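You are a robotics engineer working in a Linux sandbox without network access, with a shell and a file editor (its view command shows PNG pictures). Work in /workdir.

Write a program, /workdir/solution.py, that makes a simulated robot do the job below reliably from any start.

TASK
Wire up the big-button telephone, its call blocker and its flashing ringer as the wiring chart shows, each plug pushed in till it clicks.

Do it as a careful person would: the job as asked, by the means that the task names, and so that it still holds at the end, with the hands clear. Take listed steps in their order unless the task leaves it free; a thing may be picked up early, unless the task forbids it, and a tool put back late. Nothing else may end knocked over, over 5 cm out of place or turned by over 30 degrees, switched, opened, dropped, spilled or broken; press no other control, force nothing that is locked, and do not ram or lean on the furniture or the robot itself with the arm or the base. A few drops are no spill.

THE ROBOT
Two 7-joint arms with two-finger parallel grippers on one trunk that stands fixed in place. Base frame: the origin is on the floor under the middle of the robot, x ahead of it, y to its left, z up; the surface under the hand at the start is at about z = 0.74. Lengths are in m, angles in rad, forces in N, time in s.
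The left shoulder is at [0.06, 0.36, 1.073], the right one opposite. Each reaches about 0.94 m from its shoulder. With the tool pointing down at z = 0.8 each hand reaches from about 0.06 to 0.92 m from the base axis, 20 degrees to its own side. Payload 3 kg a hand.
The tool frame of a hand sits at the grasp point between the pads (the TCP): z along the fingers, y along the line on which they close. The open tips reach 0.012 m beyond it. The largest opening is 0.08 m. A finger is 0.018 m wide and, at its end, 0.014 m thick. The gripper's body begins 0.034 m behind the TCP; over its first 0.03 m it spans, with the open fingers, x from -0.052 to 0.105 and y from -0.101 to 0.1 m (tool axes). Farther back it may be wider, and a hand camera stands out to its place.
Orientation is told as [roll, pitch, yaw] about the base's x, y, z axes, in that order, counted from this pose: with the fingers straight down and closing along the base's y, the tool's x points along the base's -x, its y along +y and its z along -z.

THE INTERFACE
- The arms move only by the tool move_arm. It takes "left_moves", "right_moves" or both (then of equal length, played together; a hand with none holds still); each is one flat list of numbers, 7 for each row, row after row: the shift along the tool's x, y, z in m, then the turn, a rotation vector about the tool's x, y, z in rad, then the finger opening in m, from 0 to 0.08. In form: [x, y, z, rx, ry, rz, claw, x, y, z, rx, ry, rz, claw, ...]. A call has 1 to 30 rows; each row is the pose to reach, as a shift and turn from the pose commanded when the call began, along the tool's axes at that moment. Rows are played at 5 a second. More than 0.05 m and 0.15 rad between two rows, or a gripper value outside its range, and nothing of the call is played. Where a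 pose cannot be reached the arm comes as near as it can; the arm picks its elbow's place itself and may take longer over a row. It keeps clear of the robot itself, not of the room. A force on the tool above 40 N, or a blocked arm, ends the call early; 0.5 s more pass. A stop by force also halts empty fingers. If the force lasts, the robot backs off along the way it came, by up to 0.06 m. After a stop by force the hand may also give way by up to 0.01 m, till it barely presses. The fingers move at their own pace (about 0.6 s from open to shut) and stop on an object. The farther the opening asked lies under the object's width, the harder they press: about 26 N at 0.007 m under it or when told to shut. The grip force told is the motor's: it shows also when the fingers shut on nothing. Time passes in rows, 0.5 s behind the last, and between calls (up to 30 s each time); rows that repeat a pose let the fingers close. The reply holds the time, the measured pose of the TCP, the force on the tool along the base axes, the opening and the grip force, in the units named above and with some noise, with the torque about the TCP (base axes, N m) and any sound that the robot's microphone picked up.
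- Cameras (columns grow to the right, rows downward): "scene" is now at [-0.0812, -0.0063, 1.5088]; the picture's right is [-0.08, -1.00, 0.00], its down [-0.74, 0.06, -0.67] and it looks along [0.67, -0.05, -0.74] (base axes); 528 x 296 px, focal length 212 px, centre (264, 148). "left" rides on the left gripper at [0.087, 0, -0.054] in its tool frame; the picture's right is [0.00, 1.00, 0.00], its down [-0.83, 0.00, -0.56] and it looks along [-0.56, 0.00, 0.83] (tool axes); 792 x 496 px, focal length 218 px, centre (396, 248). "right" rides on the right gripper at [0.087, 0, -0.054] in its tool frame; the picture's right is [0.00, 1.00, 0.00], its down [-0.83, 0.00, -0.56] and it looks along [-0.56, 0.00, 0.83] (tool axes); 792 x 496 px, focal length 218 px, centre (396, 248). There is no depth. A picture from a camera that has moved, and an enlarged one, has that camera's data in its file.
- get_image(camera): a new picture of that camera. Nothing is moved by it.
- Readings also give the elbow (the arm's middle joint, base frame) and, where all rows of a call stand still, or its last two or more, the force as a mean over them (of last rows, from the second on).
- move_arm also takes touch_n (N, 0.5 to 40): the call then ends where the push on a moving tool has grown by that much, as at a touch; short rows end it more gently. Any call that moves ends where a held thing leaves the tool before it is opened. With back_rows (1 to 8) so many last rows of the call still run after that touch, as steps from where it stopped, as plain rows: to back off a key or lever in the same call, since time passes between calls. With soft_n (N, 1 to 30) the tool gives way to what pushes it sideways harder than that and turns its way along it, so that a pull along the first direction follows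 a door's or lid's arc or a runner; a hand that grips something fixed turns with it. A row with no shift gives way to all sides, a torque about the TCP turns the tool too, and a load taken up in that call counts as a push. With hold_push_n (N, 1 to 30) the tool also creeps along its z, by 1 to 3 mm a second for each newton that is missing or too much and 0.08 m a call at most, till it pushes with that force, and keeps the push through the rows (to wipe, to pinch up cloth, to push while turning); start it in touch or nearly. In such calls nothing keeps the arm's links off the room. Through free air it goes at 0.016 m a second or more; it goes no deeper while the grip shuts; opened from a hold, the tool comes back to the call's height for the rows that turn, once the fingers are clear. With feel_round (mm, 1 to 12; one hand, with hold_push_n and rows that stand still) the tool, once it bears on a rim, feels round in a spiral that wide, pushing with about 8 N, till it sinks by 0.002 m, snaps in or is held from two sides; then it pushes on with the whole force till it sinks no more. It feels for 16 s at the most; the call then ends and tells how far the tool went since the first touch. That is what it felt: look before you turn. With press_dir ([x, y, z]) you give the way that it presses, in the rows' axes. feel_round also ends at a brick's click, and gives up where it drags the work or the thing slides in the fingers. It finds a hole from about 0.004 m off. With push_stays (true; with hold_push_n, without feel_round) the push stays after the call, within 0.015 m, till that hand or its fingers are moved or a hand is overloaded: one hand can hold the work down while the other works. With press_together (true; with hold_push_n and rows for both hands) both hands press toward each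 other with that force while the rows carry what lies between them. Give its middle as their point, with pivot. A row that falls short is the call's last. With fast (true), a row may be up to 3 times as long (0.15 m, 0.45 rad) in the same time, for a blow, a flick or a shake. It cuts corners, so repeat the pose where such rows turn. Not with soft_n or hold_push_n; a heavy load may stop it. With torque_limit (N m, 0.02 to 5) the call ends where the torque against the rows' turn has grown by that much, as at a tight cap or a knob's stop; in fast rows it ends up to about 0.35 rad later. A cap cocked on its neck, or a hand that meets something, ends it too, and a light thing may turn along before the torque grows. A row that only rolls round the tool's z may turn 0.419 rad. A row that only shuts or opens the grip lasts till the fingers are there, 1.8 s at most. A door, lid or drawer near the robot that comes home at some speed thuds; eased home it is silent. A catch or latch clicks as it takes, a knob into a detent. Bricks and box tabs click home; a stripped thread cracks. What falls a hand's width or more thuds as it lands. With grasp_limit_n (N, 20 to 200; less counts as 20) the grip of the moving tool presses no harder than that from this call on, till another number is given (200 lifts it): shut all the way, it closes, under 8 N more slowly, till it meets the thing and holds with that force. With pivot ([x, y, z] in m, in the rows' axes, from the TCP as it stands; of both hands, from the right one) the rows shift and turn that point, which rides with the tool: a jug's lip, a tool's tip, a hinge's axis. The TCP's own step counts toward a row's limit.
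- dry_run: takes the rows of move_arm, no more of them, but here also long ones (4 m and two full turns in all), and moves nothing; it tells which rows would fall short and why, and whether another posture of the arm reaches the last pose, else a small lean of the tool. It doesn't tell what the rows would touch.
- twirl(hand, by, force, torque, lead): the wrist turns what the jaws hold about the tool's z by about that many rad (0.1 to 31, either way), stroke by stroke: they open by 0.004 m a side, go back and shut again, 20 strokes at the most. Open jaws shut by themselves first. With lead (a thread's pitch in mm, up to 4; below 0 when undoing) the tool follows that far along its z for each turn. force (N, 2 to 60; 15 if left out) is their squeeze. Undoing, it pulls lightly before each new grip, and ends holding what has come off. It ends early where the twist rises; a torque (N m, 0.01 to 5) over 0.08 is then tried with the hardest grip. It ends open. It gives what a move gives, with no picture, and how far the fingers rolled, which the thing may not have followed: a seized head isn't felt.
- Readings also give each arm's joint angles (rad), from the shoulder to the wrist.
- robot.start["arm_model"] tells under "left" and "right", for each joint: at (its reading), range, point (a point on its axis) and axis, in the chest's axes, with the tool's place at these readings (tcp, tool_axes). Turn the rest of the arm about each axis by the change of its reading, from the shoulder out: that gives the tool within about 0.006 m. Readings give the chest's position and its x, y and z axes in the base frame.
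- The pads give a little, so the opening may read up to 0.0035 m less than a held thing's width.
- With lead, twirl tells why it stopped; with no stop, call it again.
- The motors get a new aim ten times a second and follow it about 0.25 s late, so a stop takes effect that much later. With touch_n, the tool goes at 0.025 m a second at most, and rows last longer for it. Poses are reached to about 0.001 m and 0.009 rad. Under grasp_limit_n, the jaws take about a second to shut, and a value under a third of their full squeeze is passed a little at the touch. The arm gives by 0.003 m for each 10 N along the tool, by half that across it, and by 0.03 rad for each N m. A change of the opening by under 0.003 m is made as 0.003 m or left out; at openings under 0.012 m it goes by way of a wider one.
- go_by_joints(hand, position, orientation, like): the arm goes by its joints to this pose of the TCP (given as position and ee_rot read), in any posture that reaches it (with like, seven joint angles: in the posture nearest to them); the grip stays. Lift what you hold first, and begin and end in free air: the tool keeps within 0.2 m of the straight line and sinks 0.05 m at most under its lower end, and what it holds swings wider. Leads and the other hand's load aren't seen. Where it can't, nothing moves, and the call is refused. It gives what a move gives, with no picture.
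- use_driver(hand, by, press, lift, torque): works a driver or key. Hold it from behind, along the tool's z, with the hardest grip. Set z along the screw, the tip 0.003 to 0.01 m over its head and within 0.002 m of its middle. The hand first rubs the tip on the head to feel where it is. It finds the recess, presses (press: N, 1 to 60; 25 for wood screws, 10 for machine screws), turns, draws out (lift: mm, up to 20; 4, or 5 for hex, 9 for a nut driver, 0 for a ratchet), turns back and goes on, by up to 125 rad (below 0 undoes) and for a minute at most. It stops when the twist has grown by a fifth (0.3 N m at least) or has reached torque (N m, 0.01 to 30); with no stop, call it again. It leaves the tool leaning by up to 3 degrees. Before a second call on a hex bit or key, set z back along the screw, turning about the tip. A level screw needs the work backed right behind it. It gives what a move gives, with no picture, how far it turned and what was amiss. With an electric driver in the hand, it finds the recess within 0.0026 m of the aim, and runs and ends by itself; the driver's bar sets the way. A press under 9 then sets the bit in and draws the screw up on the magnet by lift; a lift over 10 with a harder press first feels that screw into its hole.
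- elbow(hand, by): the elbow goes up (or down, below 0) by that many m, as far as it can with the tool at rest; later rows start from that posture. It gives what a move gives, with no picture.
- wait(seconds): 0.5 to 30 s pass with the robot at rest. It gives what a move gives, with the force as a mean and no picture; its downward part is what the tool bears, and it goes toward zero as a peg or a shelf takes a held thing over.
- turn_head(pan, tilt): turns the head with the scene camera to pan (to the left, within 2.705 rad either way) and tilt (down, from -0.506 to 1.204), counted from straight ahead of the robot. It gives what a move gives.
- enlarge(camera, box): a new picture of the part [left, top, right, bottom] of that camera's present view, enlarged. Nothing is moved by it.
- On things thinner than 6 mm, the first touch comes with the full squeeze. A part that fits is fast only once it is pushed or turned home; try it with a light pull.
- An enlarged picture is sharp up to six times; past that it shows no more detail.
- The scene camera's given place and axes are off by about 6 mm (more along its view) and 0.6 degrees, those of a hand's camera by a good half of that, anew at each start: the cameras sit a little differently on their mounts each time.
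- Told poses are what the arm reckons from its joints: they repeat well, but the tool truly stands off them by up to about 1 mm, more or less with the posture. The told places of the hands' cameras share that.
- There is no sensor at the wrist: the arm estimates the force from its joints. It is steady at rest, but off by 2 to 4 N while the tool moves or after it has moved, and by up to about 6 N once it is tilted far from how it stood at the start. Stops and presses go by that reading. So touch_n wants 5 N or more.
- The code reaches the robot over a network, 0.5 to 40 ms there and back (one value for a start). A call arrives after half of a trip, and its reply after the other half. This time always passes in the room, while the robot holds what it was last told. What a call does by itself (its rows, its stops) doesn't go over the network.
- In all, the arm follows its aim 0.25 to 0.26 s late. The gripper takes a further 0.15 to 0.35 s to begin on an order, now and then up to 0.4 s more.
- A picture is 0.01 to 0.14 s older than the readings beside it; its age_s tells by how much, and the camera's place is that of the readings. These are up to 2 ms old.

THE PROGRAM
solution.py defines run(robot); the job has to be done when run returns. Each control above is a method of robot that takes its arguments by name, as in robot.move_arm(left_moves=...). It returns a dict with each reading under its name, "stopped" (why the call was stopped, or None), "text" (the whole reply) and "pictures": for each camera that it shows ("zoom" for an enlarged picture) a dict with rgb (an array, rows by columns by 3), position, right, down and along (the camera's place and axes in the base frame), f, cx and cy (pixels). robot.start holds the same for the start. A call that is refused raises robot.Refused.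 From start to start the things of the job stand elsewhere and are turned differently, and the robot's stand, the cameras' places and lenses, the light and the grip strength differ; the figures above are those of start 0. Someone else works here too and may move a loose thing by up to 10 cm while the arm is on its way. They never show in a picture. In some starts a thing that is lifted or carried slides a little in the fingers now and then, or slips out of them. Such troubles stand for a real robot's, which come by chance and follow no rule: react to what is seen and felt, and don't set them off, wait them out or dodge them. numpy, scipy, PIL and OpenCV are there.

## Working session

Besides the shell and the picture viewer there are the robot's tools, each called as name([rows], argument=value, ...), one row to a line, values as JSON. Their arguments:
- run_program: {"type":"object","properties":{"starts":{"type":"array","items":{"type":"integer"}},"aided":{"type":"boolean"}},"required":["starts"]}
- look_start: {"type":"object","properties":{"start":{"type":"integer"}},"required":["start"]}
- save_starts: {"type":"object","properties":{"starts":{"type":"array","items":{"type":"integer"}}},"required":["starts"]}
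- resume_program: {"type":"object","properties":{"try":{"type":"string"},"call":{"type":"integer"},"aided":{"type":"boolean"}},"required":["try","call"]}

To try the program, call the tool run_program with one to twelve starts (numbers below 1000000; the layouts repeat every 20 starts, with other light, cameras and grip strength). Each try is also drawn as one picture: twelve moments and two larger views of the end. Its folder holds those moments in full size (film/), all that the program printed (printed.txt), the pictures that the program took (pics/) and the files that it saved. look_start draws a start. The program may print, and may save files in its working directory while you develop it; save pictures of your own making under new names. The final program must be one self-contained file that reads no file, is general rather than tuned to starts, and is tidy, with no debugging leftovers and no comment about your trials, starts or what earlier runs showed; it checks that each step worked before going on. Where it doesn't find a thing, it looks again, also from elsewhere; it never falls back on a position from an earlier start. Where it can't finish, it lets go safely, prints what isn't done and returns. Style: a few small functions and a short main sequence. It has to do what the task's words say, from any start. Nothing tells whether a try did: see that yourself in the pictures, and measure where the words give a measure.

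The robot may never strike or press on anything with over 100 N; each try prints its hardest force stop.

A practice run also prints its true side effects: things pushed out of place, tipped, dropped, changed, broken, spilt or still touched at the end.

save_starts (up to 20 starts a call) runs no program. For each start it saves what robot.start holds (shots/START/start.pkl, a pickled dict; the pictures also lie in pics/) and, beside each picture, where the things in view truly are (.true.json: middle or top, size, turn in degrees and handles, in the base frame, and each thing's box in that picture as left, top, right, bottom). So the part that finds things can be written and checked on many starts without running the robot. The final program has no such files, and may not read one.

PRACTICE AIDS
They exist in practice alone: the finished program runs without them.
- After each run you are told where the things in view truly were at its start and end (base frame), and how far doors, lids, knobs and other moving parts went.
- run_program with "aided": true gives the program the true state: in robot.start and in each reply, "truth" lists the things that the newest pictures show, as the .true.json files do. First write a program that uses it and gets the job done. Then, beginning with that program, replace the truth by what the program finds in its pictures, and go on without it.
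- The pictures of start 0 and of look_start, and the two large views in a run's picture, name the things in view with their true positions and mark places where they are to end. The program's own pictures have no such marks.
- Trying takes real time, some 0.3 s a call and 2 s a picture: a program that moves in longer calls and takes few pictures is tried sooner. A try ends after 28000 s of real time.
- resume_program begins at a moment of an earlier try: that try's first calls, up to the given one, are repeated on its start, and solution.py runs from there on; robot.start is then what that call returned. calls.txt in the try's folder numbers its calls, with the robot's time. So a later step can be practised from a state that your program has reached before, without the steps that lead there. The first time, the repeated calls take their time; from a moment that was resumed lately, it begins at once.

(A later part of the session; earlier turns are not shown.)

```bash
cd /workdir; cat > lib0.py <<'EOF'
import numpy as np, pickle, time
from scipy.spatial.transform import Rotation as Rot
R0=np.diag([-1.,1,-1])
class Bot:
    def __init__(s,robot):
        s.r=robot; s.last=robot.start; s.grip={'left':0.08,'right':0.08}; s.n=0
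    def pose(s,h):
        return np.array(s.last[h+'_position']), Rot.from_euler('xyz',s.last[h+'_ee_rot']).as_matrix()@R0
    def go(s,h,p,R=None,grip=None,step=0.04,turn=0.13,hold=0,**kw):
        if grip is not None: s.grip[h]=grip
        p0,Ra=s.pose(h)
        if R is None: R=Ra
        d=Ra.T@(np.array(p)-p0); w=Rot.from_matrix(Ra.T@R).as_rotvec()
        n=int(max(1,np.ceil(np.linalg.norm(d)/step),np.ceil(np.linalg.norm(w)/turn)))
        rows=[]
        for i in list(range(1,n+1))+[n]*hold: rows+=list(d*i/n)+list(w*i/n)+[s.grip[h]]
        t=time.time()
        s.last=s.r.move_arm(**{h+'_moves':[float(v) for v in rows]},**kw)
        print('go',h,np.round(p,4),'->',s.last[h+'_position'],s.last[h+'_ee_rot'],'F',s.last[h+'_contact_force'],'gap',s.last[h+'_finger_gap'],s.last['stopped'],'t',s.last['t'],list(s.last['pictures']))
        return s.last
    def snap(s,h,name,box=None):
        r=s.r.get_image(camera=h) if box is None else s.r.enlarge(camera=h,box=box)
        pic=r['pictures'][h if box is None else 'zoom']
        pickle.dump((pic,{k:v for k,v in s.last.items() if k!='pictures'}),open(name+'.pkl','wb'))
        return pic
def ori(yaw=0,tilt=0):
    return Rot.from_euler('yz',[-tilt,yaw]).as_matrix()@R0
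EOF
cat lib0.py > solution.py; cat >> solution.py <<'EOF'
def run(robot):
    b=Bot(robot)
    r=b.go('left',[0.56,0.19,0.86],ori(0,0.3))
    print(r['text'])
    b.snap('left','a')
    p=b.snap('left','a2',[198,124,594,372]); print({k:(v if k!='rgb' else v.shape) for k,v in p.items()})
    r=b.go('left',[0.56,0.19,0.80],ori(0,0.3))
    b.snap('left','b')
    b.snap('left','b2',[198,124,594,372])
    r=b.go('left',[0.56,0.19,0.80],ori(0,0.3),grip=0.012,hold=4)
    b.snap('left','c')
    r=b.go('left',[0.5,0.4,0.95],ori(0,0.))
    r=b.go('right',[0.54,-0.3,0.82],ori(0,0.3))
    b.snap('right','d')
    b.snap('right','d2',[198,124,594,372])
    print(robot.get_image(camera='scene')['text'])
EOF
```

```text
(no output)
```

run_program(starts=[0], aided=true)

```text
start 0: the program ran to its end; ended at 9 s after 13 calls; force stops 0; side effects: none; picture: runs/003_start0/film.png
truly, at the start (base frame, m): grey telephone lead middle [0.569, 0.105, 0.743]; grey lead plug middle [0.603, 0.254, 0.746], turned -13.0 degrees; grey lead plug middle [0.533, -0.043, 0.746], turned 167.0 degrees; white telephone lead middle [0.474, -0.033, 0.743]; white lead plug middle [0.468, 0.223, 0.746], turned -6.0 degrees; white lead plug middle [0.467, -0.289, 0.746], turned 180.0 degrees; blue telephone lead middle [0.486, -0.252, 0.743]; blue lead plug middle [0.493, -0.083, 0.746], turned -2.0 degrees; blue lead plug middle [0.48, -0.42, 0.746], turned 178.0 degrees; black telephone lead middle [0.569, -0.119, 0.743]; black lead plug middle [0.576, 0.038, 0.746], turned -3.0 degrees; black lead plug middle [0.562, -0.275, 0.746], turned 177.0 degrees; red telephone lead middle [0.462, 0.01, 0.744]; red lead plug middle [0.517, 0.309, 0.746], turned -2.0 degrees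; red lead plug middle [0.404, -0.29, 0.746], turned 169.0 degrees; big-button telephone handset middle [0.714, -0.301, 0.815], turned -92.0 degrees
truly, at the end (base frame, m): grey telephone lead middle [0.569, 0.105, 0.743]; grey lead plug middle [0.603, 0.254, 0.746], turned -13.0 degrees; grey lead plug middle [0.533, -0.043, 0.746], turned 167.0 degrees; white telephone lead middle [0.474, -0.033, 0.743]; white lead plug middle [0.468, 0.223, 0.746], turned -6.0 degrees; white lead plug middle [0.467, -0.289, 0.746], turned 180.0 degrees; blue telephone lead middle [0.486, -0.252, 0.743]; blue lead plug middle [0.493, -0.083, 0.746], turned -2.0 degrees; blue lead plug middle [0.48, -0.42, 0.746], turned 178.0 degrees; black telephone lead middle [0.569, -0.119, 0.743]; black lead plug middle [0.576, 0.038, 0.746], turned -3.0 degrees; black lead plug middle [0.562, -0.275, 0.746], turned 177.0 degrees; red telephone lead middle [0.462, 0.01, 0.744]; red lead plug middle [0.517, 0.309, 0.746], turned -2.0 degrees; big-button telephone handset middle [0.714, -0.301, 0.815], turned -92.0 degrees; big-button telephone middle [0.716, -0.241, 0.773], turned -92.0 degrees
go left [0.56 0.19 0.86] -> [0.5586, 0.1892, 0.8602] [0.002, -0.298, -0.002] F [-1.2, -2.0, 0.6] gap 0.0799 None t 1.9 []
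t: 1.9
left_position: [0.5586, 0.1892, 0.8602]
left_ee_rot: [0.002, -0.298, -0.002]
left_contact_force: [-1.2, -2.0, 0.6]
left_moment: [0.17, -0.31, 0.12]
left_finger_gap: 0.0799
left_gripper_force: 0.1
left_joint angles: [0.387, 0.262, -0.098, 2.466, -0.447, 0.141, 0.728]
left_elbow: [0.2121, 0.307, 1.357]
right_position: [0.5825, -0.3693, 1.0782]
right_ee_rot: [0.0, 0.0, 0.0]
right_contact_force: [-0.8, 0.3, -0.5]
right_moment: [-0.06, -0.08, -0.09]
right_finger_gap: 0.0799
right_gripper_force: 0.0
right_joint angles: [-0.021, -0.077, 0.003, 2.142, 0.0, 1.077, -0.017]
right_elbow: [0.118, -0.3609, 1.3939]
left joints allow a turn about the tool's z of: [4.887, -2.618]
chest position: [-0.0004, -0.0002, 1.0731]
chest axes: [[1.0, 0.0, 0.0002], [0.0, 1.0, 0.0002], [-0.0002, -0.0002, 1.0]]
head pan, tilt: [-0.077, 0.834]
{'position': array([0.4605, 0.1896, 0.8864]), 'right': array([-5.e-04,  1.e+00,  2.e-03]), 'down': array([ 0.624 , -0.0012,  0.7814]), 'along': array([ 0.7814,  0.0016, -0.624 ]), 'f': 436.3, 'cx': 396.0, 'cy': 248.0, 'age_s': 0.046, 'rgb': (496, 792, 3)}
go left [0.56 0.19 0.8 ] -> [0.5617, 0.1904, 0.7998] [0.002, -0.298, 0.0] F [-0.1, -1.4, 1.2] gap 0.0799 None t 3.0 []
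go left [0.56 0.19 0.8 ] -> [0.5595, 0.1906, 0.8] [-0.005, -0.305, 0.003] F [-0.3, -1.8, 1.0] gap 0.0116 None t 4.6 []
go left [0.5  0.4  0.95] -> [0.5002, 0.3992, 0.9498] [0.0, 0.0, 0.0] F [1.1, -0.2, -0.3] gap 0.0116 None t 6.5 []
go right [ 0.54 -0.3   0.82] -> [0.54, -0.2996, 0.8194] [0.0, -0.3, -0.002] F [-0.6, 0.4, -1.5] gap 0.0799 None t 8.6 []
taken
```

```bash
cd /workdir; ls runs/003_start0 runs/003_start0/pics; cat runs/003_start0/calls.txt; python3 -c "
import pickle
from PIL import Image
W=Image.new('RGB',(792*2,496*3))
for i,n in enumerate(['a2','b2','b','c','d','d2']):
    p,_=pickle.load(open(f'runs/003_start0/{n}.pkl','rb'))
    W.paste(Image.fromarray(p['rgb']).rotate(180),((i%2)*792,(i//2)*496))
W.save('tmp/v.png')
"
```

```text
runs/003_start0:
a.pkl
a2.pkl
b.pkl
b2.pkl
c.pkl
calls.txt
d.pkl
d2.pkl
film
film.png
pics
printed.txt
solution.py

runs/003_start0/pics:
000_left.json
000_left.png
000_right.json
000_right.png
000_scene.json
000_scene.png
002_left.json
002_left.png
003_zoom.json
003_zoom.png
005_left.json
005_left.png
006_zoom.json
006_zoom.png
008_left.json
008_left.png
012_right.json
012_right.png
013_zoom.json
013_zoom.png
014_scene.json
014_scene.png
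1 1.9 s move_arm
2 2.0 s get_image
3 2.0 s enlarge
4 3.0 s move_arm
5 3.0 s get_image
6 3.0 s enlarge
7 4.6 s move_arm
8 4.6 s get_image
9 6.5 s move_arm
10 8.6 s move_arm
11 8.6 s get_image
12 8.6 s enlarge
13 8.7 s get_image
```

View /workdir/tmp/v.png

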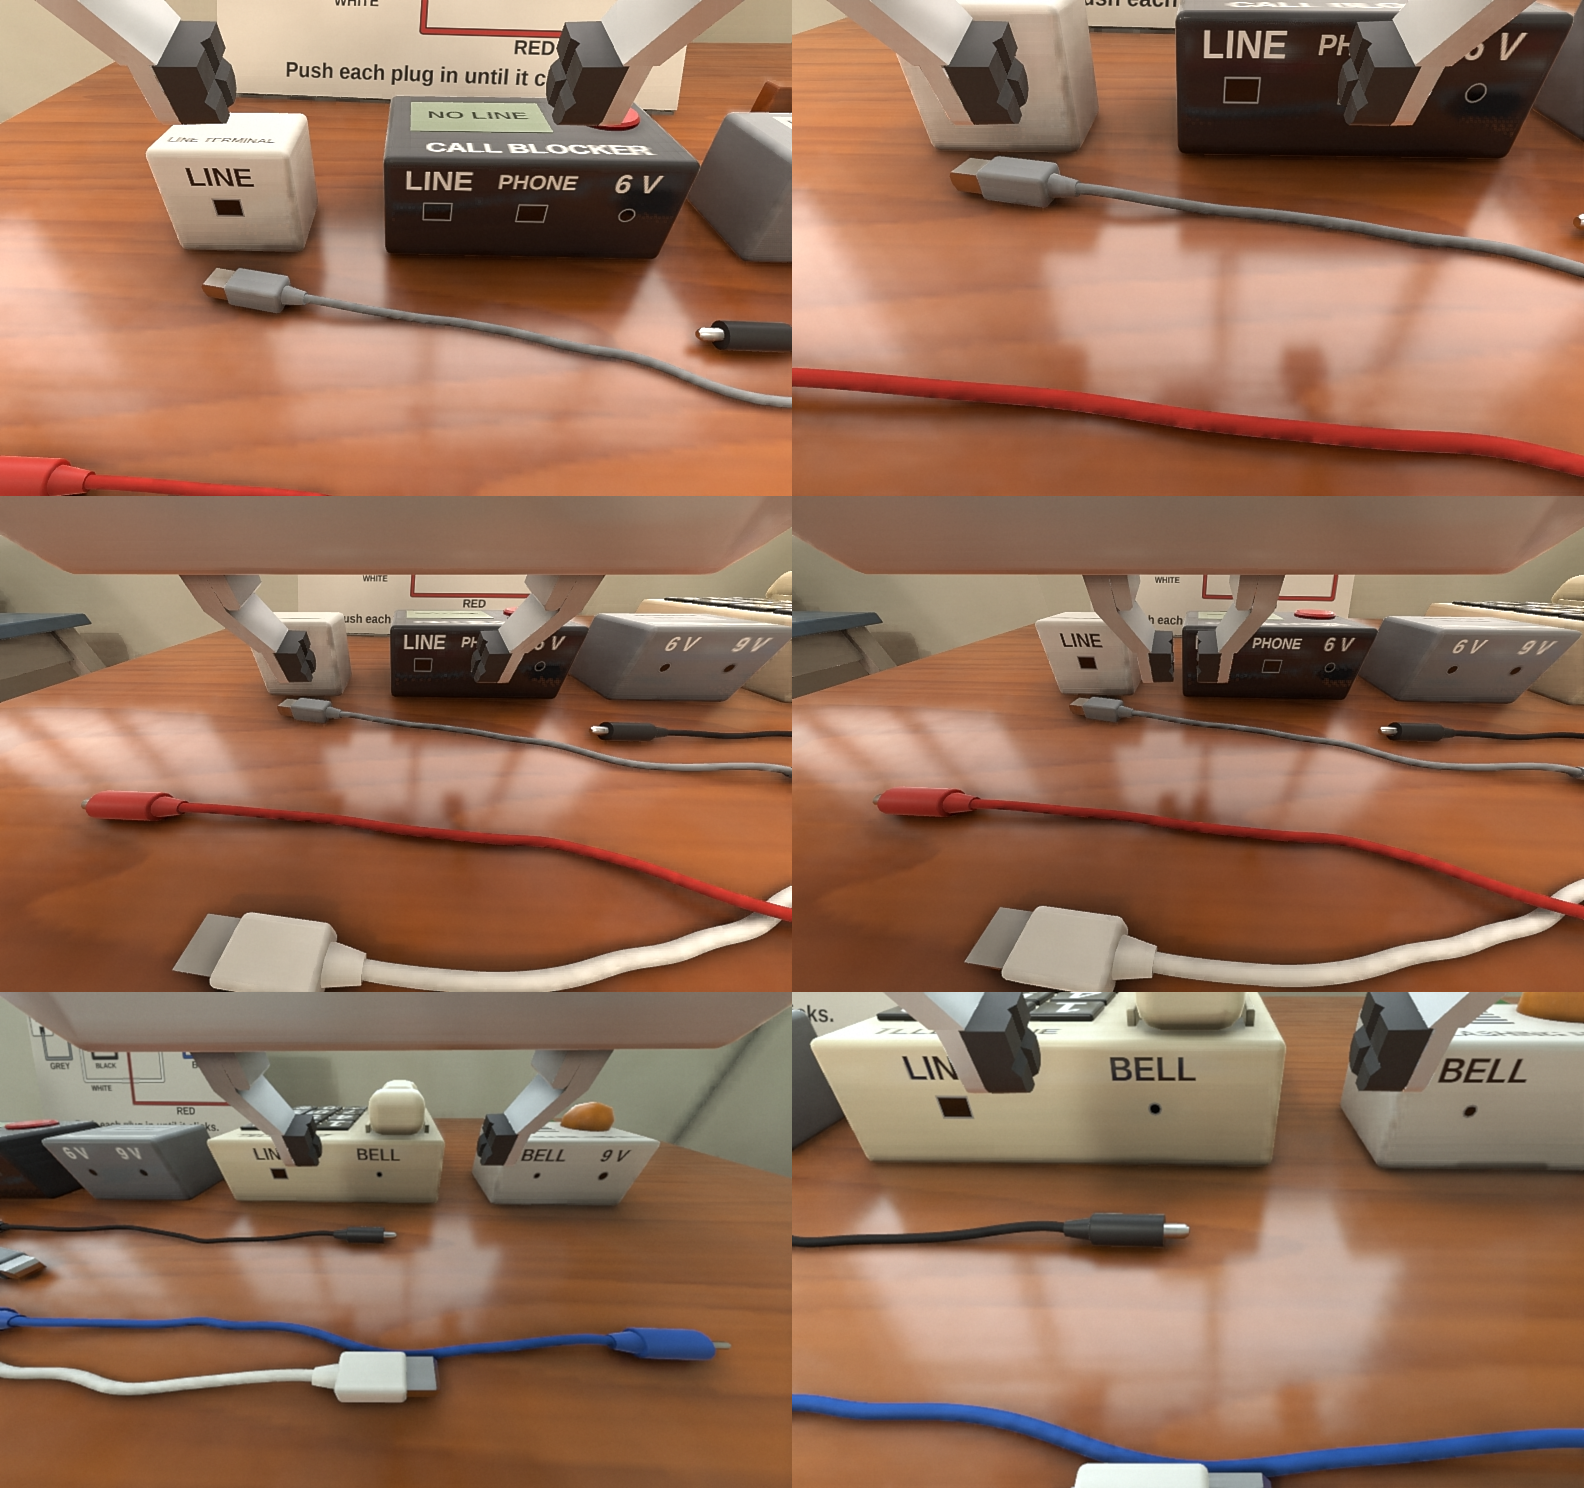

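View /workdir/runs/003_start0/film.png

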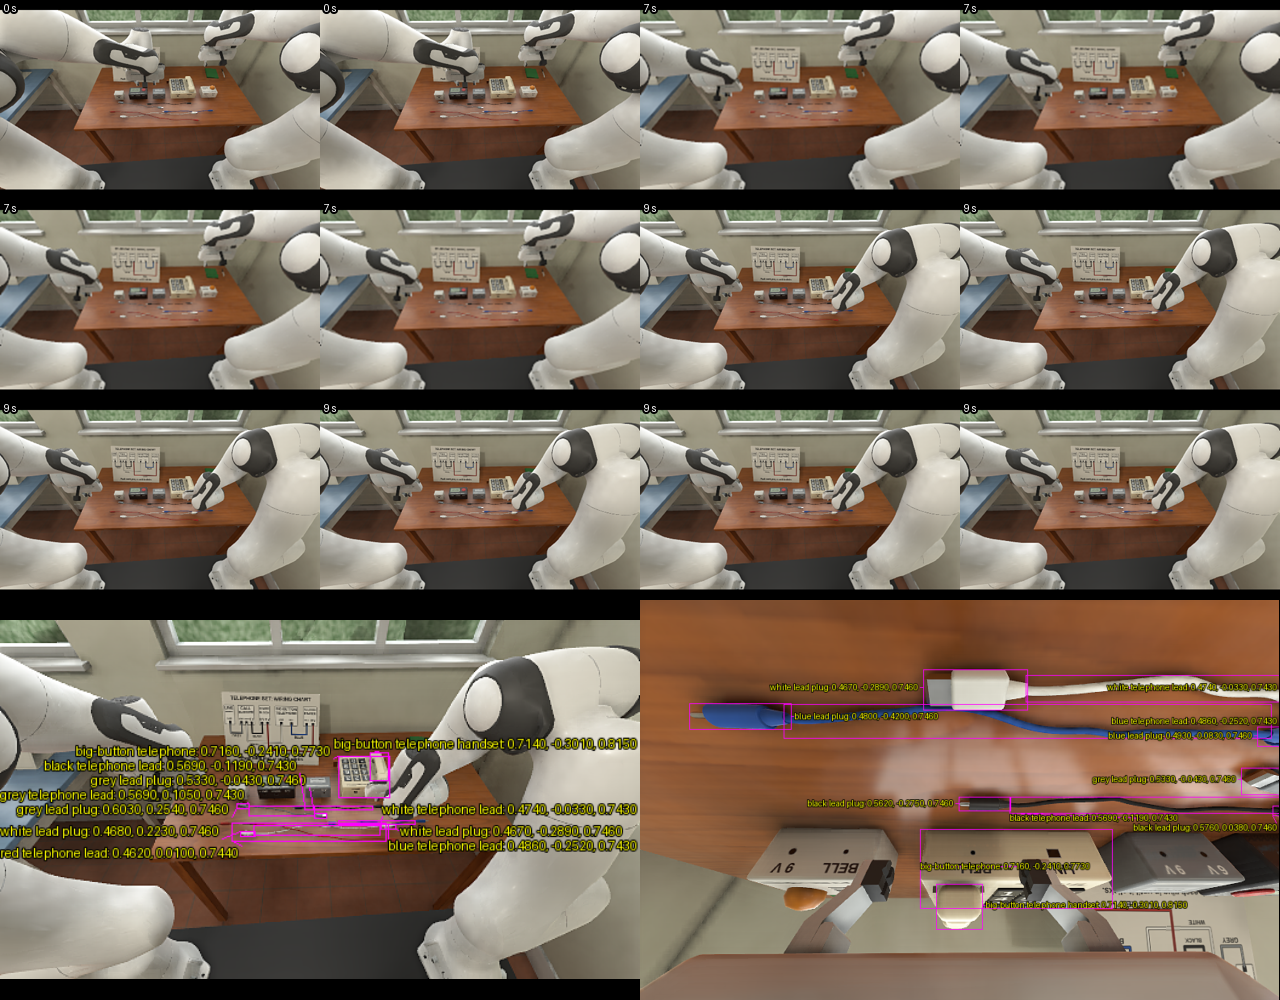

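```bash
cd /workdir; cat lib0.py > solution.py; cat >> solution.py <<'EOF'
def run(robot):
    b=Bot(robot)
    b.go('left',[0.50,0.12,1.0],ori(0,0.0),grip=0.03)
    b.go('right',[0.50,-0.14,0.97],ori(np.pi/2,0.9))
    b.snap('right','side')
    b.snap('right','side2',[264,165,528,331])
    b.go('right',[0.50,-0.18,0.97],ori(np.pi/2,0.9))
    b.snap('right','side3')
    b.go('left',[0.50,0.12,1.0],ori(np.pi/2,0.0),grip=0.03)
    b.go('right',[0.50,-0.10,0.97],ori(np.pi/2,0.9))
    b.snap('right','front')
    b.snap('right','front2',[264,165,528,331])
    b.go('left',[0.50,0.12,1.0],ori(np.pi/4,0.0),grip=0.06)
    b.snap('right','obl')
    b.snap('right','obl2',[264,165,528,331])
    b.snap('left','pad',[440,290,572,373])
EOF
```

```text
(no output)
```

run_program(starts=[0])

```text
start 0: the program ran to its end; ended at 12 s after 14 calls; force stops 0; side effects: none; picture: runs/004_start0/film.png
truly, at the start (base frame, m): grey telephone lead middle [0.569, 0.105, 0.743]; grey lead plug middle [0.603, 0.254, 0.746], turned -13.0 degrees; grey lead plug middle [0.533, -0.043, 0.746], turned 167.0 degrees; white telephone lead middle [0.474, -0.033, 0.743]; white lead plug middle [0.468, 0.223, 0.746], turned -6.0 degrees; white lead plug middle [0.467, -0.289, 0.746], turned 180.0 degrees; blue telephone lead middle [0.486, -0.252, 0.743]; blue lead plug middle [0.493, -0.083, 0.746], turned -2.0 degrees; blue lead plug middle [0.48, -0.42, 0.746], turned 178.0 degrees; black telephone lead middle [0.569, -0.119, 0.743]; black lead plug middle [0.576, 0.038, 0.746], turned -3.0 degrees; black lead plug middle [0.562, -0.275, 0.746], turned 177.0 degrees; red telephone lead middle [0.462, 0.01, 0.744]; red lead plug middle [0.517, 0.309, 0.746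], turned -2.0 degrees; red lead plug middle [0.404, -0.29, 0.746], turned 169.0 degrees; big-button telephone handset middle [0.714, -0.301, 0.815], turned -92.0 degrees
truly, at the end (base frame, m): grey telephone lead middle [0.569, 0.105, 0.743]; grey lead plug middle [0.603, 0.254, 0.746], turned -13.0 degrees; grey lead plug middle [0.533, -0.043, 0.746], turned 167.0 degrees; white telephone lead middle [0.474, -0.033, 0.743]; white lead plug middle [0.468, 0.223, 0.746], turned -6.0 degrees; white lead plug middle [0.467, -0.289, 0.746], turned 180.0 degrees; blue telephone lead middle [0.486, -0.252, 0.743]; blue lead plug middle [0.493, -0.083, 0.746], turned -2.0 degrees; blue lead plug middle [0.48, -0.42, 0.746], turned 178.0 degrees; black telephone lead middle [0.569, -0.119, 0.743]; black lead plug middle [0.576, 0.038, 0.746], turned -3.0 degrees; black lead plug middle [0.562, -0.275, 0.746], turned 177.0 degrees; red telephone lead middle [0.462, 0.01, 0.744]; red lead plug middle [0.517, 0.309, 0.746], turned -2.0 degrees; red lead plug middle [0.404, -0.29, 0.746], turned 169.0 degrees; big-button telephone middle [0.716, -0.241, 0.773], turned -92.0 degrees
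go left [0.5  0.12 1.  ] -> [0.4994, 0.1202, 0.9999] [-0.002, 0.0, -0.002] F [0.5, -2.0, 0.4] gap 0.0304 None t 1.2 []
go right [ 0.5  -0.14  0.97] -> [0.5002, -0.1402, 0.9705] [-0.004, -0.901, 1.574] F [1.3, -0.5, 1.7] gap 0.0799 None t 4.5 []
go right [ 0.5  -0.18  0.97] -> [0.4998, -0.1797, 0.9701] [0.0, -0.904, 1.569] F [0.9, -0.1, 3.2] gap 0.0799 None t 5.3 []
go left [0.5  0.12 1.  ] -> [0.5004, 0.1196, 1.0002] [0.0, 0.002, 1.576] F [1.2, -1.2, 1.4] gap 0.0304 None t 8.5 []
go right [ 0.5  -0.1   0.97] -> [0.4999, -0.1005, 0.9695] [0.002, -0.893, 1.573] F [1.6, -2.1, 1.5] gap 0.0799 None t 9.4 []
go left [0.5  0.12 1.  ] -> [0.5001, 0.1197, 1.0002] [0.002, -0.003, 0.784] F [2.0, -1.1, 0.2] gap 0.0603 None t 11.4 []
```

```bash
cd /workdir; cat > mont.py <<'EOF'
import pickle,sys
from PIL import Image
d=sys.argv[1]; ns=sys.argv[2:]
W=Image.new('RGB',(792*min(2,len(ns)),496*((len(ns)+1)//2)))
for i,n in enumerate(ns):
    p,_=pickle.load(open(f'{d}/{n}.pkl','rb'))
    W.paste(Image.fromarray(p['rgb']).rotate(180),((i%2)*792,(i//2)*496))
W.save('/workdir/tmp/v.png')
EOF
python3 mont.py runs/004_start0 side side3 front obl obl2 pad
```

```text
(no output)
```

View /workdir/tmp/v.png

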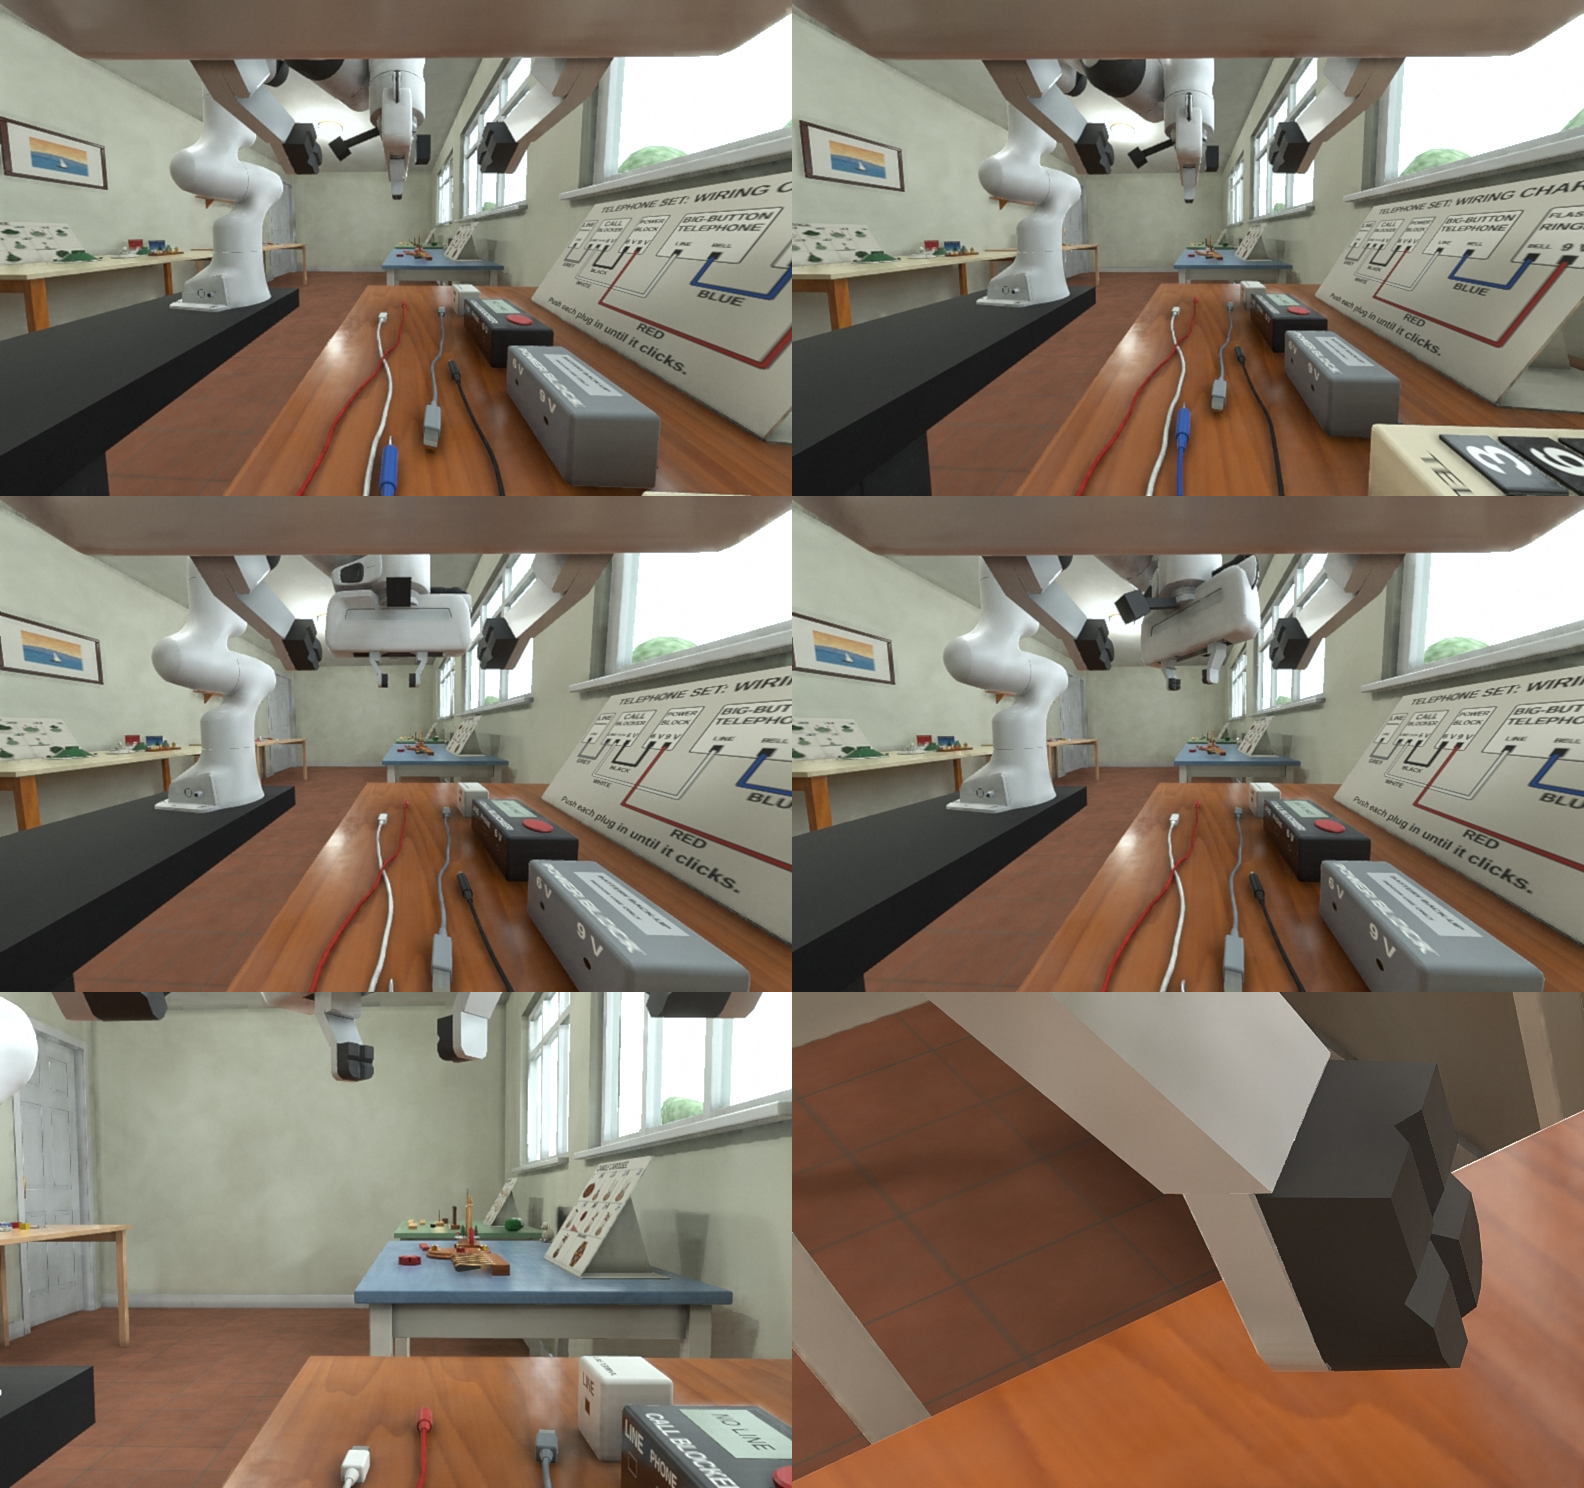

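```bash
cd /workdir; python3 -c "
import pickle,numpy as np
from lib0 import *
np.set_printoptions(precision=4,suppress=True,linewidth=200)
for s in range(20):
    d=pickle.load(open(f'shots/{s}/start.pkl','rb'))
    o=[]
    for h in ['left','right']:
        R=Rot.from_euler('xyz',d[h+'_ee_rot']).as_matrix()@R0; p=np.array(d[h+'_position']); c=d['pictures'][h]
        o+=[R.T@(c['position']-p),R.T@c['along'], p]
    print(s,*o)
"
cat lib0.py > solution.py; cat >> solution.py <<'EOF'
def run(robot):
    b=Bot(robot)
    b.go('left',[0.50,0.12,1.0],ori(0,0.0),grip=0.03)
    b.go('right',[0.50,-0.10,1.0],ori(np.pi/2,0.97))
    b.snap('right','side',[270,250,522,408])
    b.go('left',[0.50,0.12,1.0],ori(np.pi/2,0.0),grip=0.02)
    b.go('right',[0.50,-0.03,1.0],ori(np.pi/2,0.97))
    b.snap('right','front',[220,230,572,450])
    b.snap('right','front2',[330,245,462,328])
    b.go('left',[0.50,0.35,1.0],ori(0,0.0),grip=0.08)
    b.go('right',[0.50,-0.2,0.95],ori(0,0))
    for i,(y,z) in enumerate([(-0.42,0.82),(-0.32,0.85),(-0.22,0.82),(-0.12,0.85),(-0.02,0.82),(0.08,0.85)]):
        b.go('right',[0.55,y,z],ori(0,0.2))
        b.snap('right','r%d'%i,[198,124,594,372])
    b.go('right',[0.50,-0.3,0.95],ori(0,0))
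    for i,(y,z) in enumerate([(0.28,0.82),(0.18,0.85),(0.08,0.82),(-0.02,0.85)]):
        b.go('left',[0.56,y,z],ori(0,0.2))
        b.snap('left','l%d'%i,[198,124,594,372])
EOF
```

```text
0 [ 0.0864 -0.0001 -0.0539] [-0.5628  0.0006  0.8265] [0.4837 0.04   1.0341] [ 0.0871 -0.0004 -0.0543] [-0.5631  0.0002  0.8265] [ 0.5828 -0.3691  1.0781]
1 [ 0.0865 -0.0002 -0.0534] [-0.5623 -0.0013  0.827 ] [0.5344 0.1596 1.0009] [ 0.0872 -0.0004 -0.0542] [-0.5611 -0.001   0.8278] [ 0.583  -0.3144  1.0808]
2 [ 0.0866 -0.0003 -0.054 ] [-0.5628 -0.0006  0.8266] [0.4888 0.2854 1.0674] [ 0.0874  0.     -0.0545] [-0.5617  0.0004  0.8274] [ 0.4061 -0.0586  1.057 ]
3 [ 0.0864  0.     -0.0539] [-0.5611 -0.0015  0.8278] [0.6474 0.1448 1.0064] [ 0.0874  0.     -0.0543] [-0.5608 -0.0017  0.828 ] [ 0.4866 -0.3754  1.016 ]
4 [ 0.0864  0.0003 -0.0537] [-0.5626 -0.0004  0.8268] [0.5906 0.271  1.0187] [ 0.087  -0.0004 -0.0537] [-0.5625 -0.0005  0.8269] [ 0.4878 -0.1994  1.0989]
5 [ 0.0865 -0.0002 -0.0535] [-0.5619 -0.0017  0.8272] [0.6241 0.1481 1.0186] [ 0.0874 -0.0004 -0.0546] [-0.5616 -0.003   0.8274] [ 0.5904 -0.3659  1.0392]
6 [ 0.0866 -0.0002 -0.0538] [-0.5619  0.0004  0.8272] [0.5642 0.1504 1.0686] [ 0.0874 -0.0001 -0.0543] [-0.5626 -0.0004  0.8267] [ 0.4766 -0.3317  1.0829]
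7 [ 0.0863 -0.0002 -0.0539] [-0.5617 -0.0016  0.8273] [0.5264 0.1933 1.0438] [ 0.0875 -0.0005 -0.0542] [-0.562  -0.0015  0.8271] [ 0.5916 -0.3527  1.0561]
8 [ 0.0862 -0.0001 -0.0542] [-0.5621 -0.0015  0.8271] [0.6073 0.0263 1.1012] [ 0.0873 -0.0002 -0.0543] [-0.5625 -0.0003  0.8268] [ 0.4071 -0.3788  1.0947]
9 [ 0.0864 -0.0003 -0.0539] [-0.5645 -0.001   0.8255] [0.5416 0.2144 1.0585] [ 0.0875 -0.0001 -0.0541] [-0.5635 -0.0008  0.8262] [ 0.5252 -0.1752  1.0397]
10 [ 0.0865  0.     -0.0538] [-0.5621 -0.0001  0.8271] [0.667  0.1847 1.0019] [ 0.0873 -0.0003 -0.0544] [-0.5615  0.0002  0.8275] [ 0.5011 -0.3127  1.0953]
11 [ 0.0864  0.     -0.0537] [-0.5623 -0.001   0.8269] [0.5595 0.2941 1.0091] [ 0.0876 -0.0003 -0.0544] [-0.5623  0.0004  0.827 ] [ 0.5289 -0.1409  1.0663]
12 [ 0.086   0.0001 -0.0537] [-0.562  -0.0007  0.8272] [0.6527 0.1033 1.0725] [ 0.0872  0.     -0.0545] [-0.5618 -0.0018  0.8273] [ 0.566  -0.339   1.0772]
13 [ 0.0856  0.     -0.0526] [-0.5627  0.0017  0.8267] [0.5618 0.1266 1.0661] [ 0.0876 -0.0003 -0.0543] [-0.563   0.001   0.8264] [ 0.5331 -0.2402  1.0269]
14 [ 0.0864 -0.0002 -0.0537] [-0.5637 -0.0009  0.826 ] [0.5141 0.1936 1.003 ] [ 0.0873 -0.0003 -0.0543] [-0.5634 -0.0016  0.8262] [ 0.5472 -0.2397  1.0213]
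15 [ 0.0861  0.0002 -0.0539] [-0.5607  0.0001  0.828 ] [0.5134 0.3025 1.0471] [ 0.0874 -0.0004 -0.054 ] [-0.5617 -0.0008  0.8274] [ 0.5473 -0.1445  1.0878]
16 [ 0.0862 -0.0003 -0.0538] [-0.5621  0.0013  0.827 ] [0.597  0.2896 1.077 ] [ 0.0874 -0.0004 -0.0544] [-0.5634  0.0007  0.8262] [ 0.5433 -0.1772  1.0425]
17 [ 0.0863  0.0001 -0.0539] [-0.5615 -0.0003  0.8275] [0.6801 0.1525 1.0835] [ 0.0873 -0.0003 -0.0545] [-0.5624  0.0005  0.8269] [ 0.5966 -0.3413  1.0721]
18 [ 0.0861  0.0002 -0.0537] [-0.5623 -0.      0.8269] [0.6042 0.2503 1.0326] [ 0.0874 -0.0003 -0.0544] [-0.563   0.0005  0.8265] [ 0.5931 -0.3132  1.0282]
19 [ 0.0862 -0.0002 -0.0538] [-0.5601  0.0008  0.8284] [0.6438 0.272  1.0819] [ 0.0874 -0.0001 -0.0543] [-0.5609  0.0009  0.8279] [ 0.4851 -0.2119  1.0349]
```

run_program(starts=[0])

```text
start 0: the program ran to its end; ended at 32 s after 30 calls; force stops 0; side effects: none; picture: runs/005_start0/film.png
truly, at the start (base frame, m): grey telephone lead middle [0.569, 0.105, 0.743]; grey lead plug middle [0.603, 0.254, 0.746], turned -13.0 degrees; grey lead plug middle [0.533, -0.043, 0.746], turned 167.0 degrees; white telephone lead middle [0.474, -0.033, 0.743]; white lead plug middle [0.468, 0.223, 0.746], turned -6.0 degrees; white lead plug middle [0.467, -0.289, 0.746], turned 180.0 degrees; blue telephone lead middle [0.486, -0.252, 0.743]; blue lead plug middle [0.493, -0.083, 0.746], turned -2.0 degrees; blue lead plug middle [0.48, -0.42, 0.746], turned 178.0 degrees; black telephone lead middle [0.569, -0.119, 0.743]; black lead plug middle [0.576, 0.038, 0.746], turned -3.0 degrees; black lead plug middle [0.562, -0.275, 0.746], turned 177.0 degrees; red telephone lead middle [0.462, 0.01, 0.744]; red lead plug middle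 [0.517, 0.309, 0.746], turned -2.0 degrees; red lead plug middle [0.404, -0.29, 0.746], turned 169.0 degrees; big-button telephone handset middle [0.714, -0.301, 0.815], turned -92.0 degrees
truly, at the end (base frame, m): grey telephone lead middle [0.569, 0.105, 0.743]; grey lead plug middle [0.603, 0.254, 0.746], turned -13.0 degrees; grey lead plug middle [0.533, -0.043, 0.746], turned 167.0 degrees; white telephone lead middle [0.474, -0.033, 0.743]; white lead plug middle [0.468, 0.223, 0.746], turned -6.0 degrees; white lead plug middle [0.467, -0.289, 0.746], turned 180.0 degrees; blue telephone lead middle [0.486, -0.252, 0.743]; blue lead plug middle [0.493, -0.083, 0.746], turned -2.0 degrees; blue lead plug middle [0.48, -0.42, 0.746], turned 178.0 degrees; black telephone lead middle [0.569, -0.119, 0.743]; black lead plug middle [0.576, 0.038, 0.746], turned -3.0 degrees; black lead plug middle [0.562, -0.275, 0.746], turned 177.0 degrees; red telephone lead middle [0.462, 0.01, 0.744]; red lead plug middle [0.517, 0.309, 0.746], turned -2.0 degrees; red lead plug middle [0.404, -0.29, 0.746], turned 169.0 degrees; big-button telephone handset middle [0.714, -0.301, 0.815], turned -92.0 degrees
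go left [0.5  0.12 1.  ] -> [0.4996, 0.1194, 0.9999] [-0.002, 0.002, -0.002] F [0.3, -1.9, 0.5] gap 0.0304 None t 1.1 []
go right [ 0.5 -0.1  1. ] -> [0.5002, -0.1004, 0.9998] [0.003, -0.972, 1.569] F [1.7, -1.0, 1.6] gap 0.0799 None t 4.5 []
go left [0.5  0.12 1.  ] -> [0.4999, 0.1202, 0.9999] [0.002, 0.004, 1.579] F [0.9, -1.1, 0.3] gap 0.0204 None t 7.7 []
go right [ 0.5  -0.03  1.  ] -> [0.5, -0.0297, 1.0] [-0.005, -0.97, 1.572] F [0.7, -1.4, 1.9] gap 0.0799 None t 8.6 []
go left [0.5  0.35 1.  ] -> [0.5003, 0.3501, 1.0013] [0.002, -0.002, -0.004] F [0.1, -0.1, 0.8] gap 0.0797 None t 11.8 []
go right [ 0.5  -0.2   0.95] -> [0.4999, -0.2006, 0.9506] [-0.002, -0.004, 0.0] F [1.1, -0.3, -1.6] gap 0.0799 None t 15.1 []
go right [ 0.55 -0.42  0.82] -> [0.5499, -0.419, 0.8191] [0.003, -0.197, 0.002] F [0.0, -0.6, -0.5] gap 0.0799 None t 17.0 []
go right [ 0.55 -0.32  0.85] -> [0.55, -0.3205, 0.8503] [-0.002, -0.201, -0.004] F [1.5, -2.7, -0.2] gap 0.0799 None t 18.2 []
go right [ 0.55 -0.22  0.82] -> [0.5504, -0.2202, 0.82] [-0.002, -0.199, -0.002] F [1.1, -0.7, -0.1] gap 0.0799 None t 19.4 []
go right [ 0.55 -0.12  0.85] -> [0.5498, -0.12, 0.8505] [-0.004, -0.201, 0.004] F [-0.6, -0.2, -1.1] gap 0.0799 None t 20.5 []
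go right [ 0.55 -0.02  0.82] -> [0.5491, -0.0192, 0.8203] [0.002, -0.199, 0.002] F [-0.4, -0.6, -0.9] gap 0.0799 None t 21.8 []
go right [0.55 0.08 0.85] -> [0.5508, 0.0797, 0.851] [0.003, -0.199, 0.0] F [-0.4, 0.0, 0.3] gap 0.0799 None t 23.0 []
go right [ 0.5  -0.3   0.95] -> [0.4994, -0.299, 0.9487] [0.004, -0.005, 0.0] F [0.5, -1.0, -1.7] gap 0.0799 None t 26.3 []
go left [0.56 0.28 0.82] -> [0.5598, 0.2803, 0.8195] [-0.004, -0.192, 0.002] F [0.6, -1.5, 1.9] gap 0.0797 None t 28.1 []
go left [0.56 0.18 0.85] -> [0.5598, 0.1798, 0.8499] [0.007, -0.203, 0.001] F [1.1, -1.5, -0.6] gap 0.0797 None t 29.3 []
go left [0.56 0.08 0.82] -> [0.5591, 0.0789, 0.8198] [0.0, -0.199, -0.005] F [-0.3, -0.9, 1.7] gap 0.0797 None t 30.6 []
go left [ 0.56 -0.02  0.85] -> [0.5596, -0.0189, 0.8509] [0.002, -0.199, -0.003] F [-0.3, -0.2, 1.6] gap 0.0797 None t 31.8 []
```

```bash
cd /workdir; python3 mont.py runs/005_start0 side front front2 r0; python3 -c "
import pickle,numpy as np
for n in ['side','front','front2']:
    p,r=pickle.load(open(f'runs/005_start0/{n}.pkl','rb')); print({k:v for k,v in p.items() if k!='rgb'},p['rgb'].shape)
"
```

```text
{'position': array([ 0.5008, -0.1946,  0.9581]), 'right': array([-1.0e+00, -8.0e-04,  1.5e-03]), 'down': array([1.5e-03, 3.0e-04, 1.0e+00]), 'along': array([-8.e-04,  1.e+00, -3.e-04]), 'f': 684.8, 'cx': 396.0, 'cy': -6.3, 'age_s': 0.018} (496, 792, 3)
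{'position': array([ 0.5006, -0.1236,  0.9586]), 'right': array([-1.0e+00,  9.0e-04, -2.8e-03]), 'down': array([-0.0028,  0.0038,  1.    ]), 'along': array([ 9.0e-04,  1.0e+00, -3.8e-03]), 'f': 490.8, 'cx': 396.0, 'cy': 41.0, 'age_s': 0.039} (496, 792, 3)
{'position': array([ 0.5006, -0.1233,  0.9584]), 'right': array([-1.0e+00,  3.0e-04, -2.1e-03]), 'down': array([-0.0021,  0.0045,  1.    ]), 'along': array([ 3.0e-04,  1.0e+00, -4.5e-03]), 'f': 1303.5, 'cx': 396.0, 'cy': 17.9, 'age_s': 0.036} (496, 792, 3)
```

View /workdir/tmp/v.png

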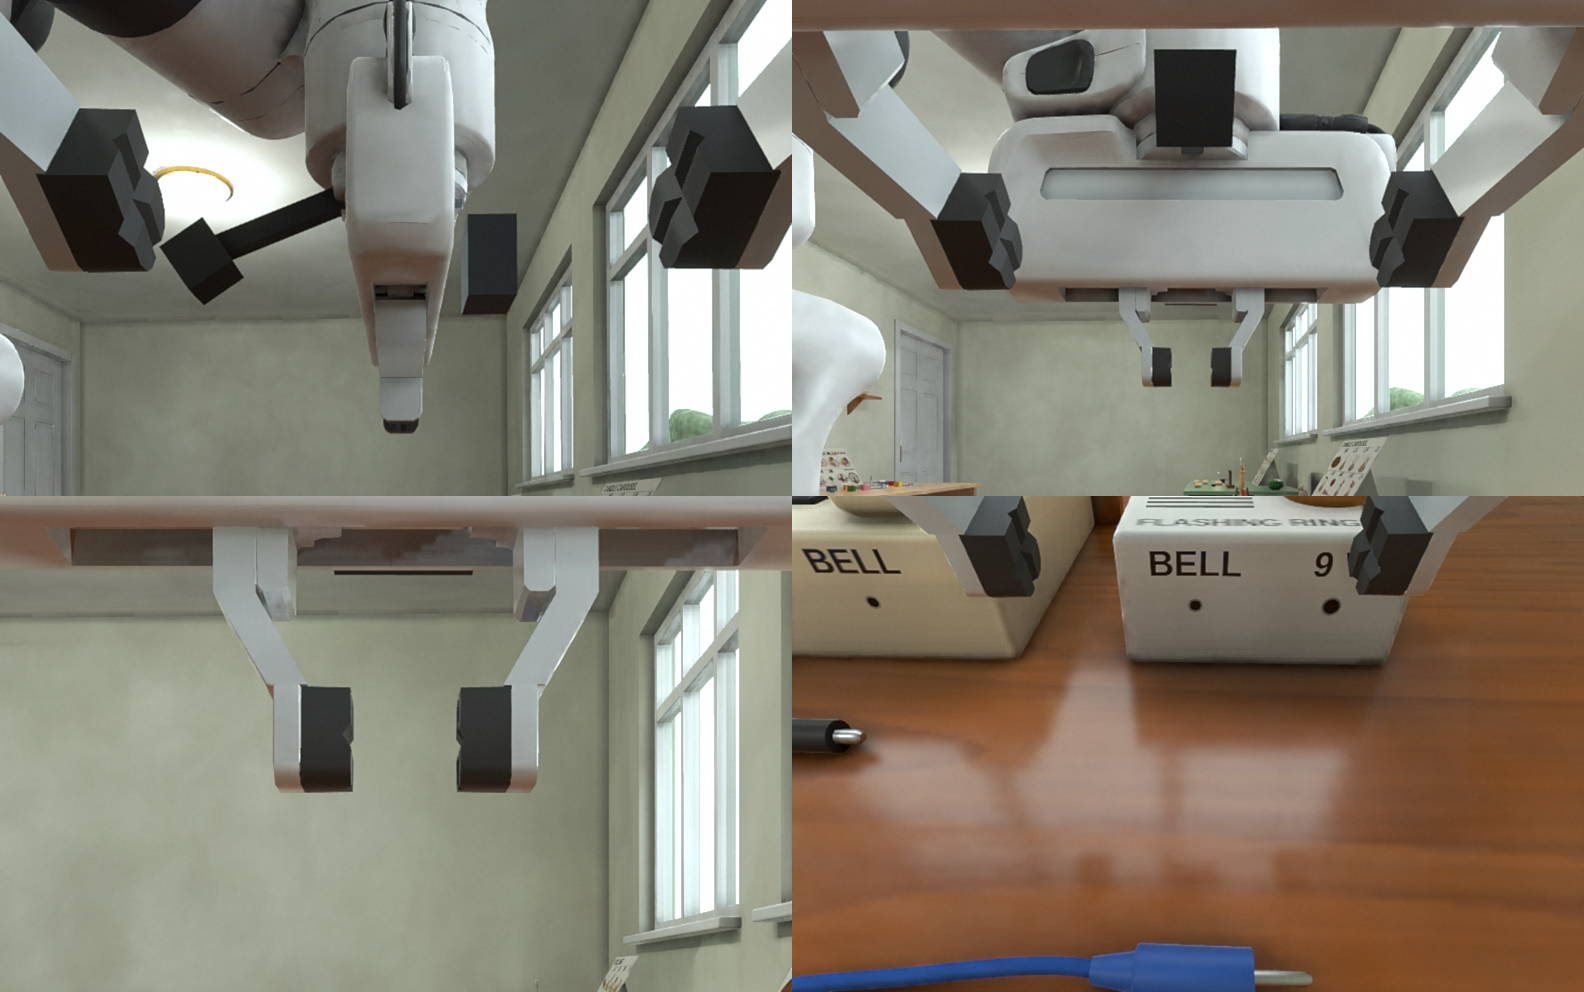

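```bash
cd /workdir; cat > vis.py <<'EOF'
import numpy as np, cv2, pickle
from scipy.spatial.transform import Rotation as Rot
np.set_printoptions(precision=4,suppress=True,linewidth=200)
def load(p): return pickle.load(open(p,'rb'))
def axes(c): return np.array([c['right'],c['down'],c['along']])
def proj(c,P):
    q=(np.asarray(P)-c['position'])@axes(c).T
    return np.stack([c['f']*q[...,0]/q[...,2]+c['cx']-.5,c['f']*q[...,1]/q[...,2]+c['cy']-.5],-1)
def ray(c,u,v):
    d=axes(c).T@[(u+.5-c['cx'])/c['f'],(v+.5-c['cy'])/c['f'],1]; return d/np.linalg.norm(d)
def rect(c,o,a,b,w,h,res):
    U,V=np.meshgrid(np.arange(w)*res,np.arange(h)*res)
    P=np.array(o)+U[...,None]*np.array(a)+V[...,None]*np.array(b)
    uv=proj(c,P).astype(np.float32)
    return cv2.remap(c['rgb'],uv[...,0],uv[...,1],cv2.INTER_LINEAR)
EOF
python3 -c "
from vis import *
rows=[]
for n in ['r0','r1','r2','r3','r4','r5','l0','l1','l2','l3']:
    c,_=load(f'runs/005_start0/{n}.pkl')
    a=np.array([-0.035,-1,0]); a/=np.linalg.norm(a)
    rows.append(rect(c,[0.616+0.035*0.59,0.35,0.82],a,[0,0,-1],1700,170,0.0005))
cv2.imwrite('tmp/v.png',np.vstack(rows)[...,::-1])
"
```

```text
(no output)
```

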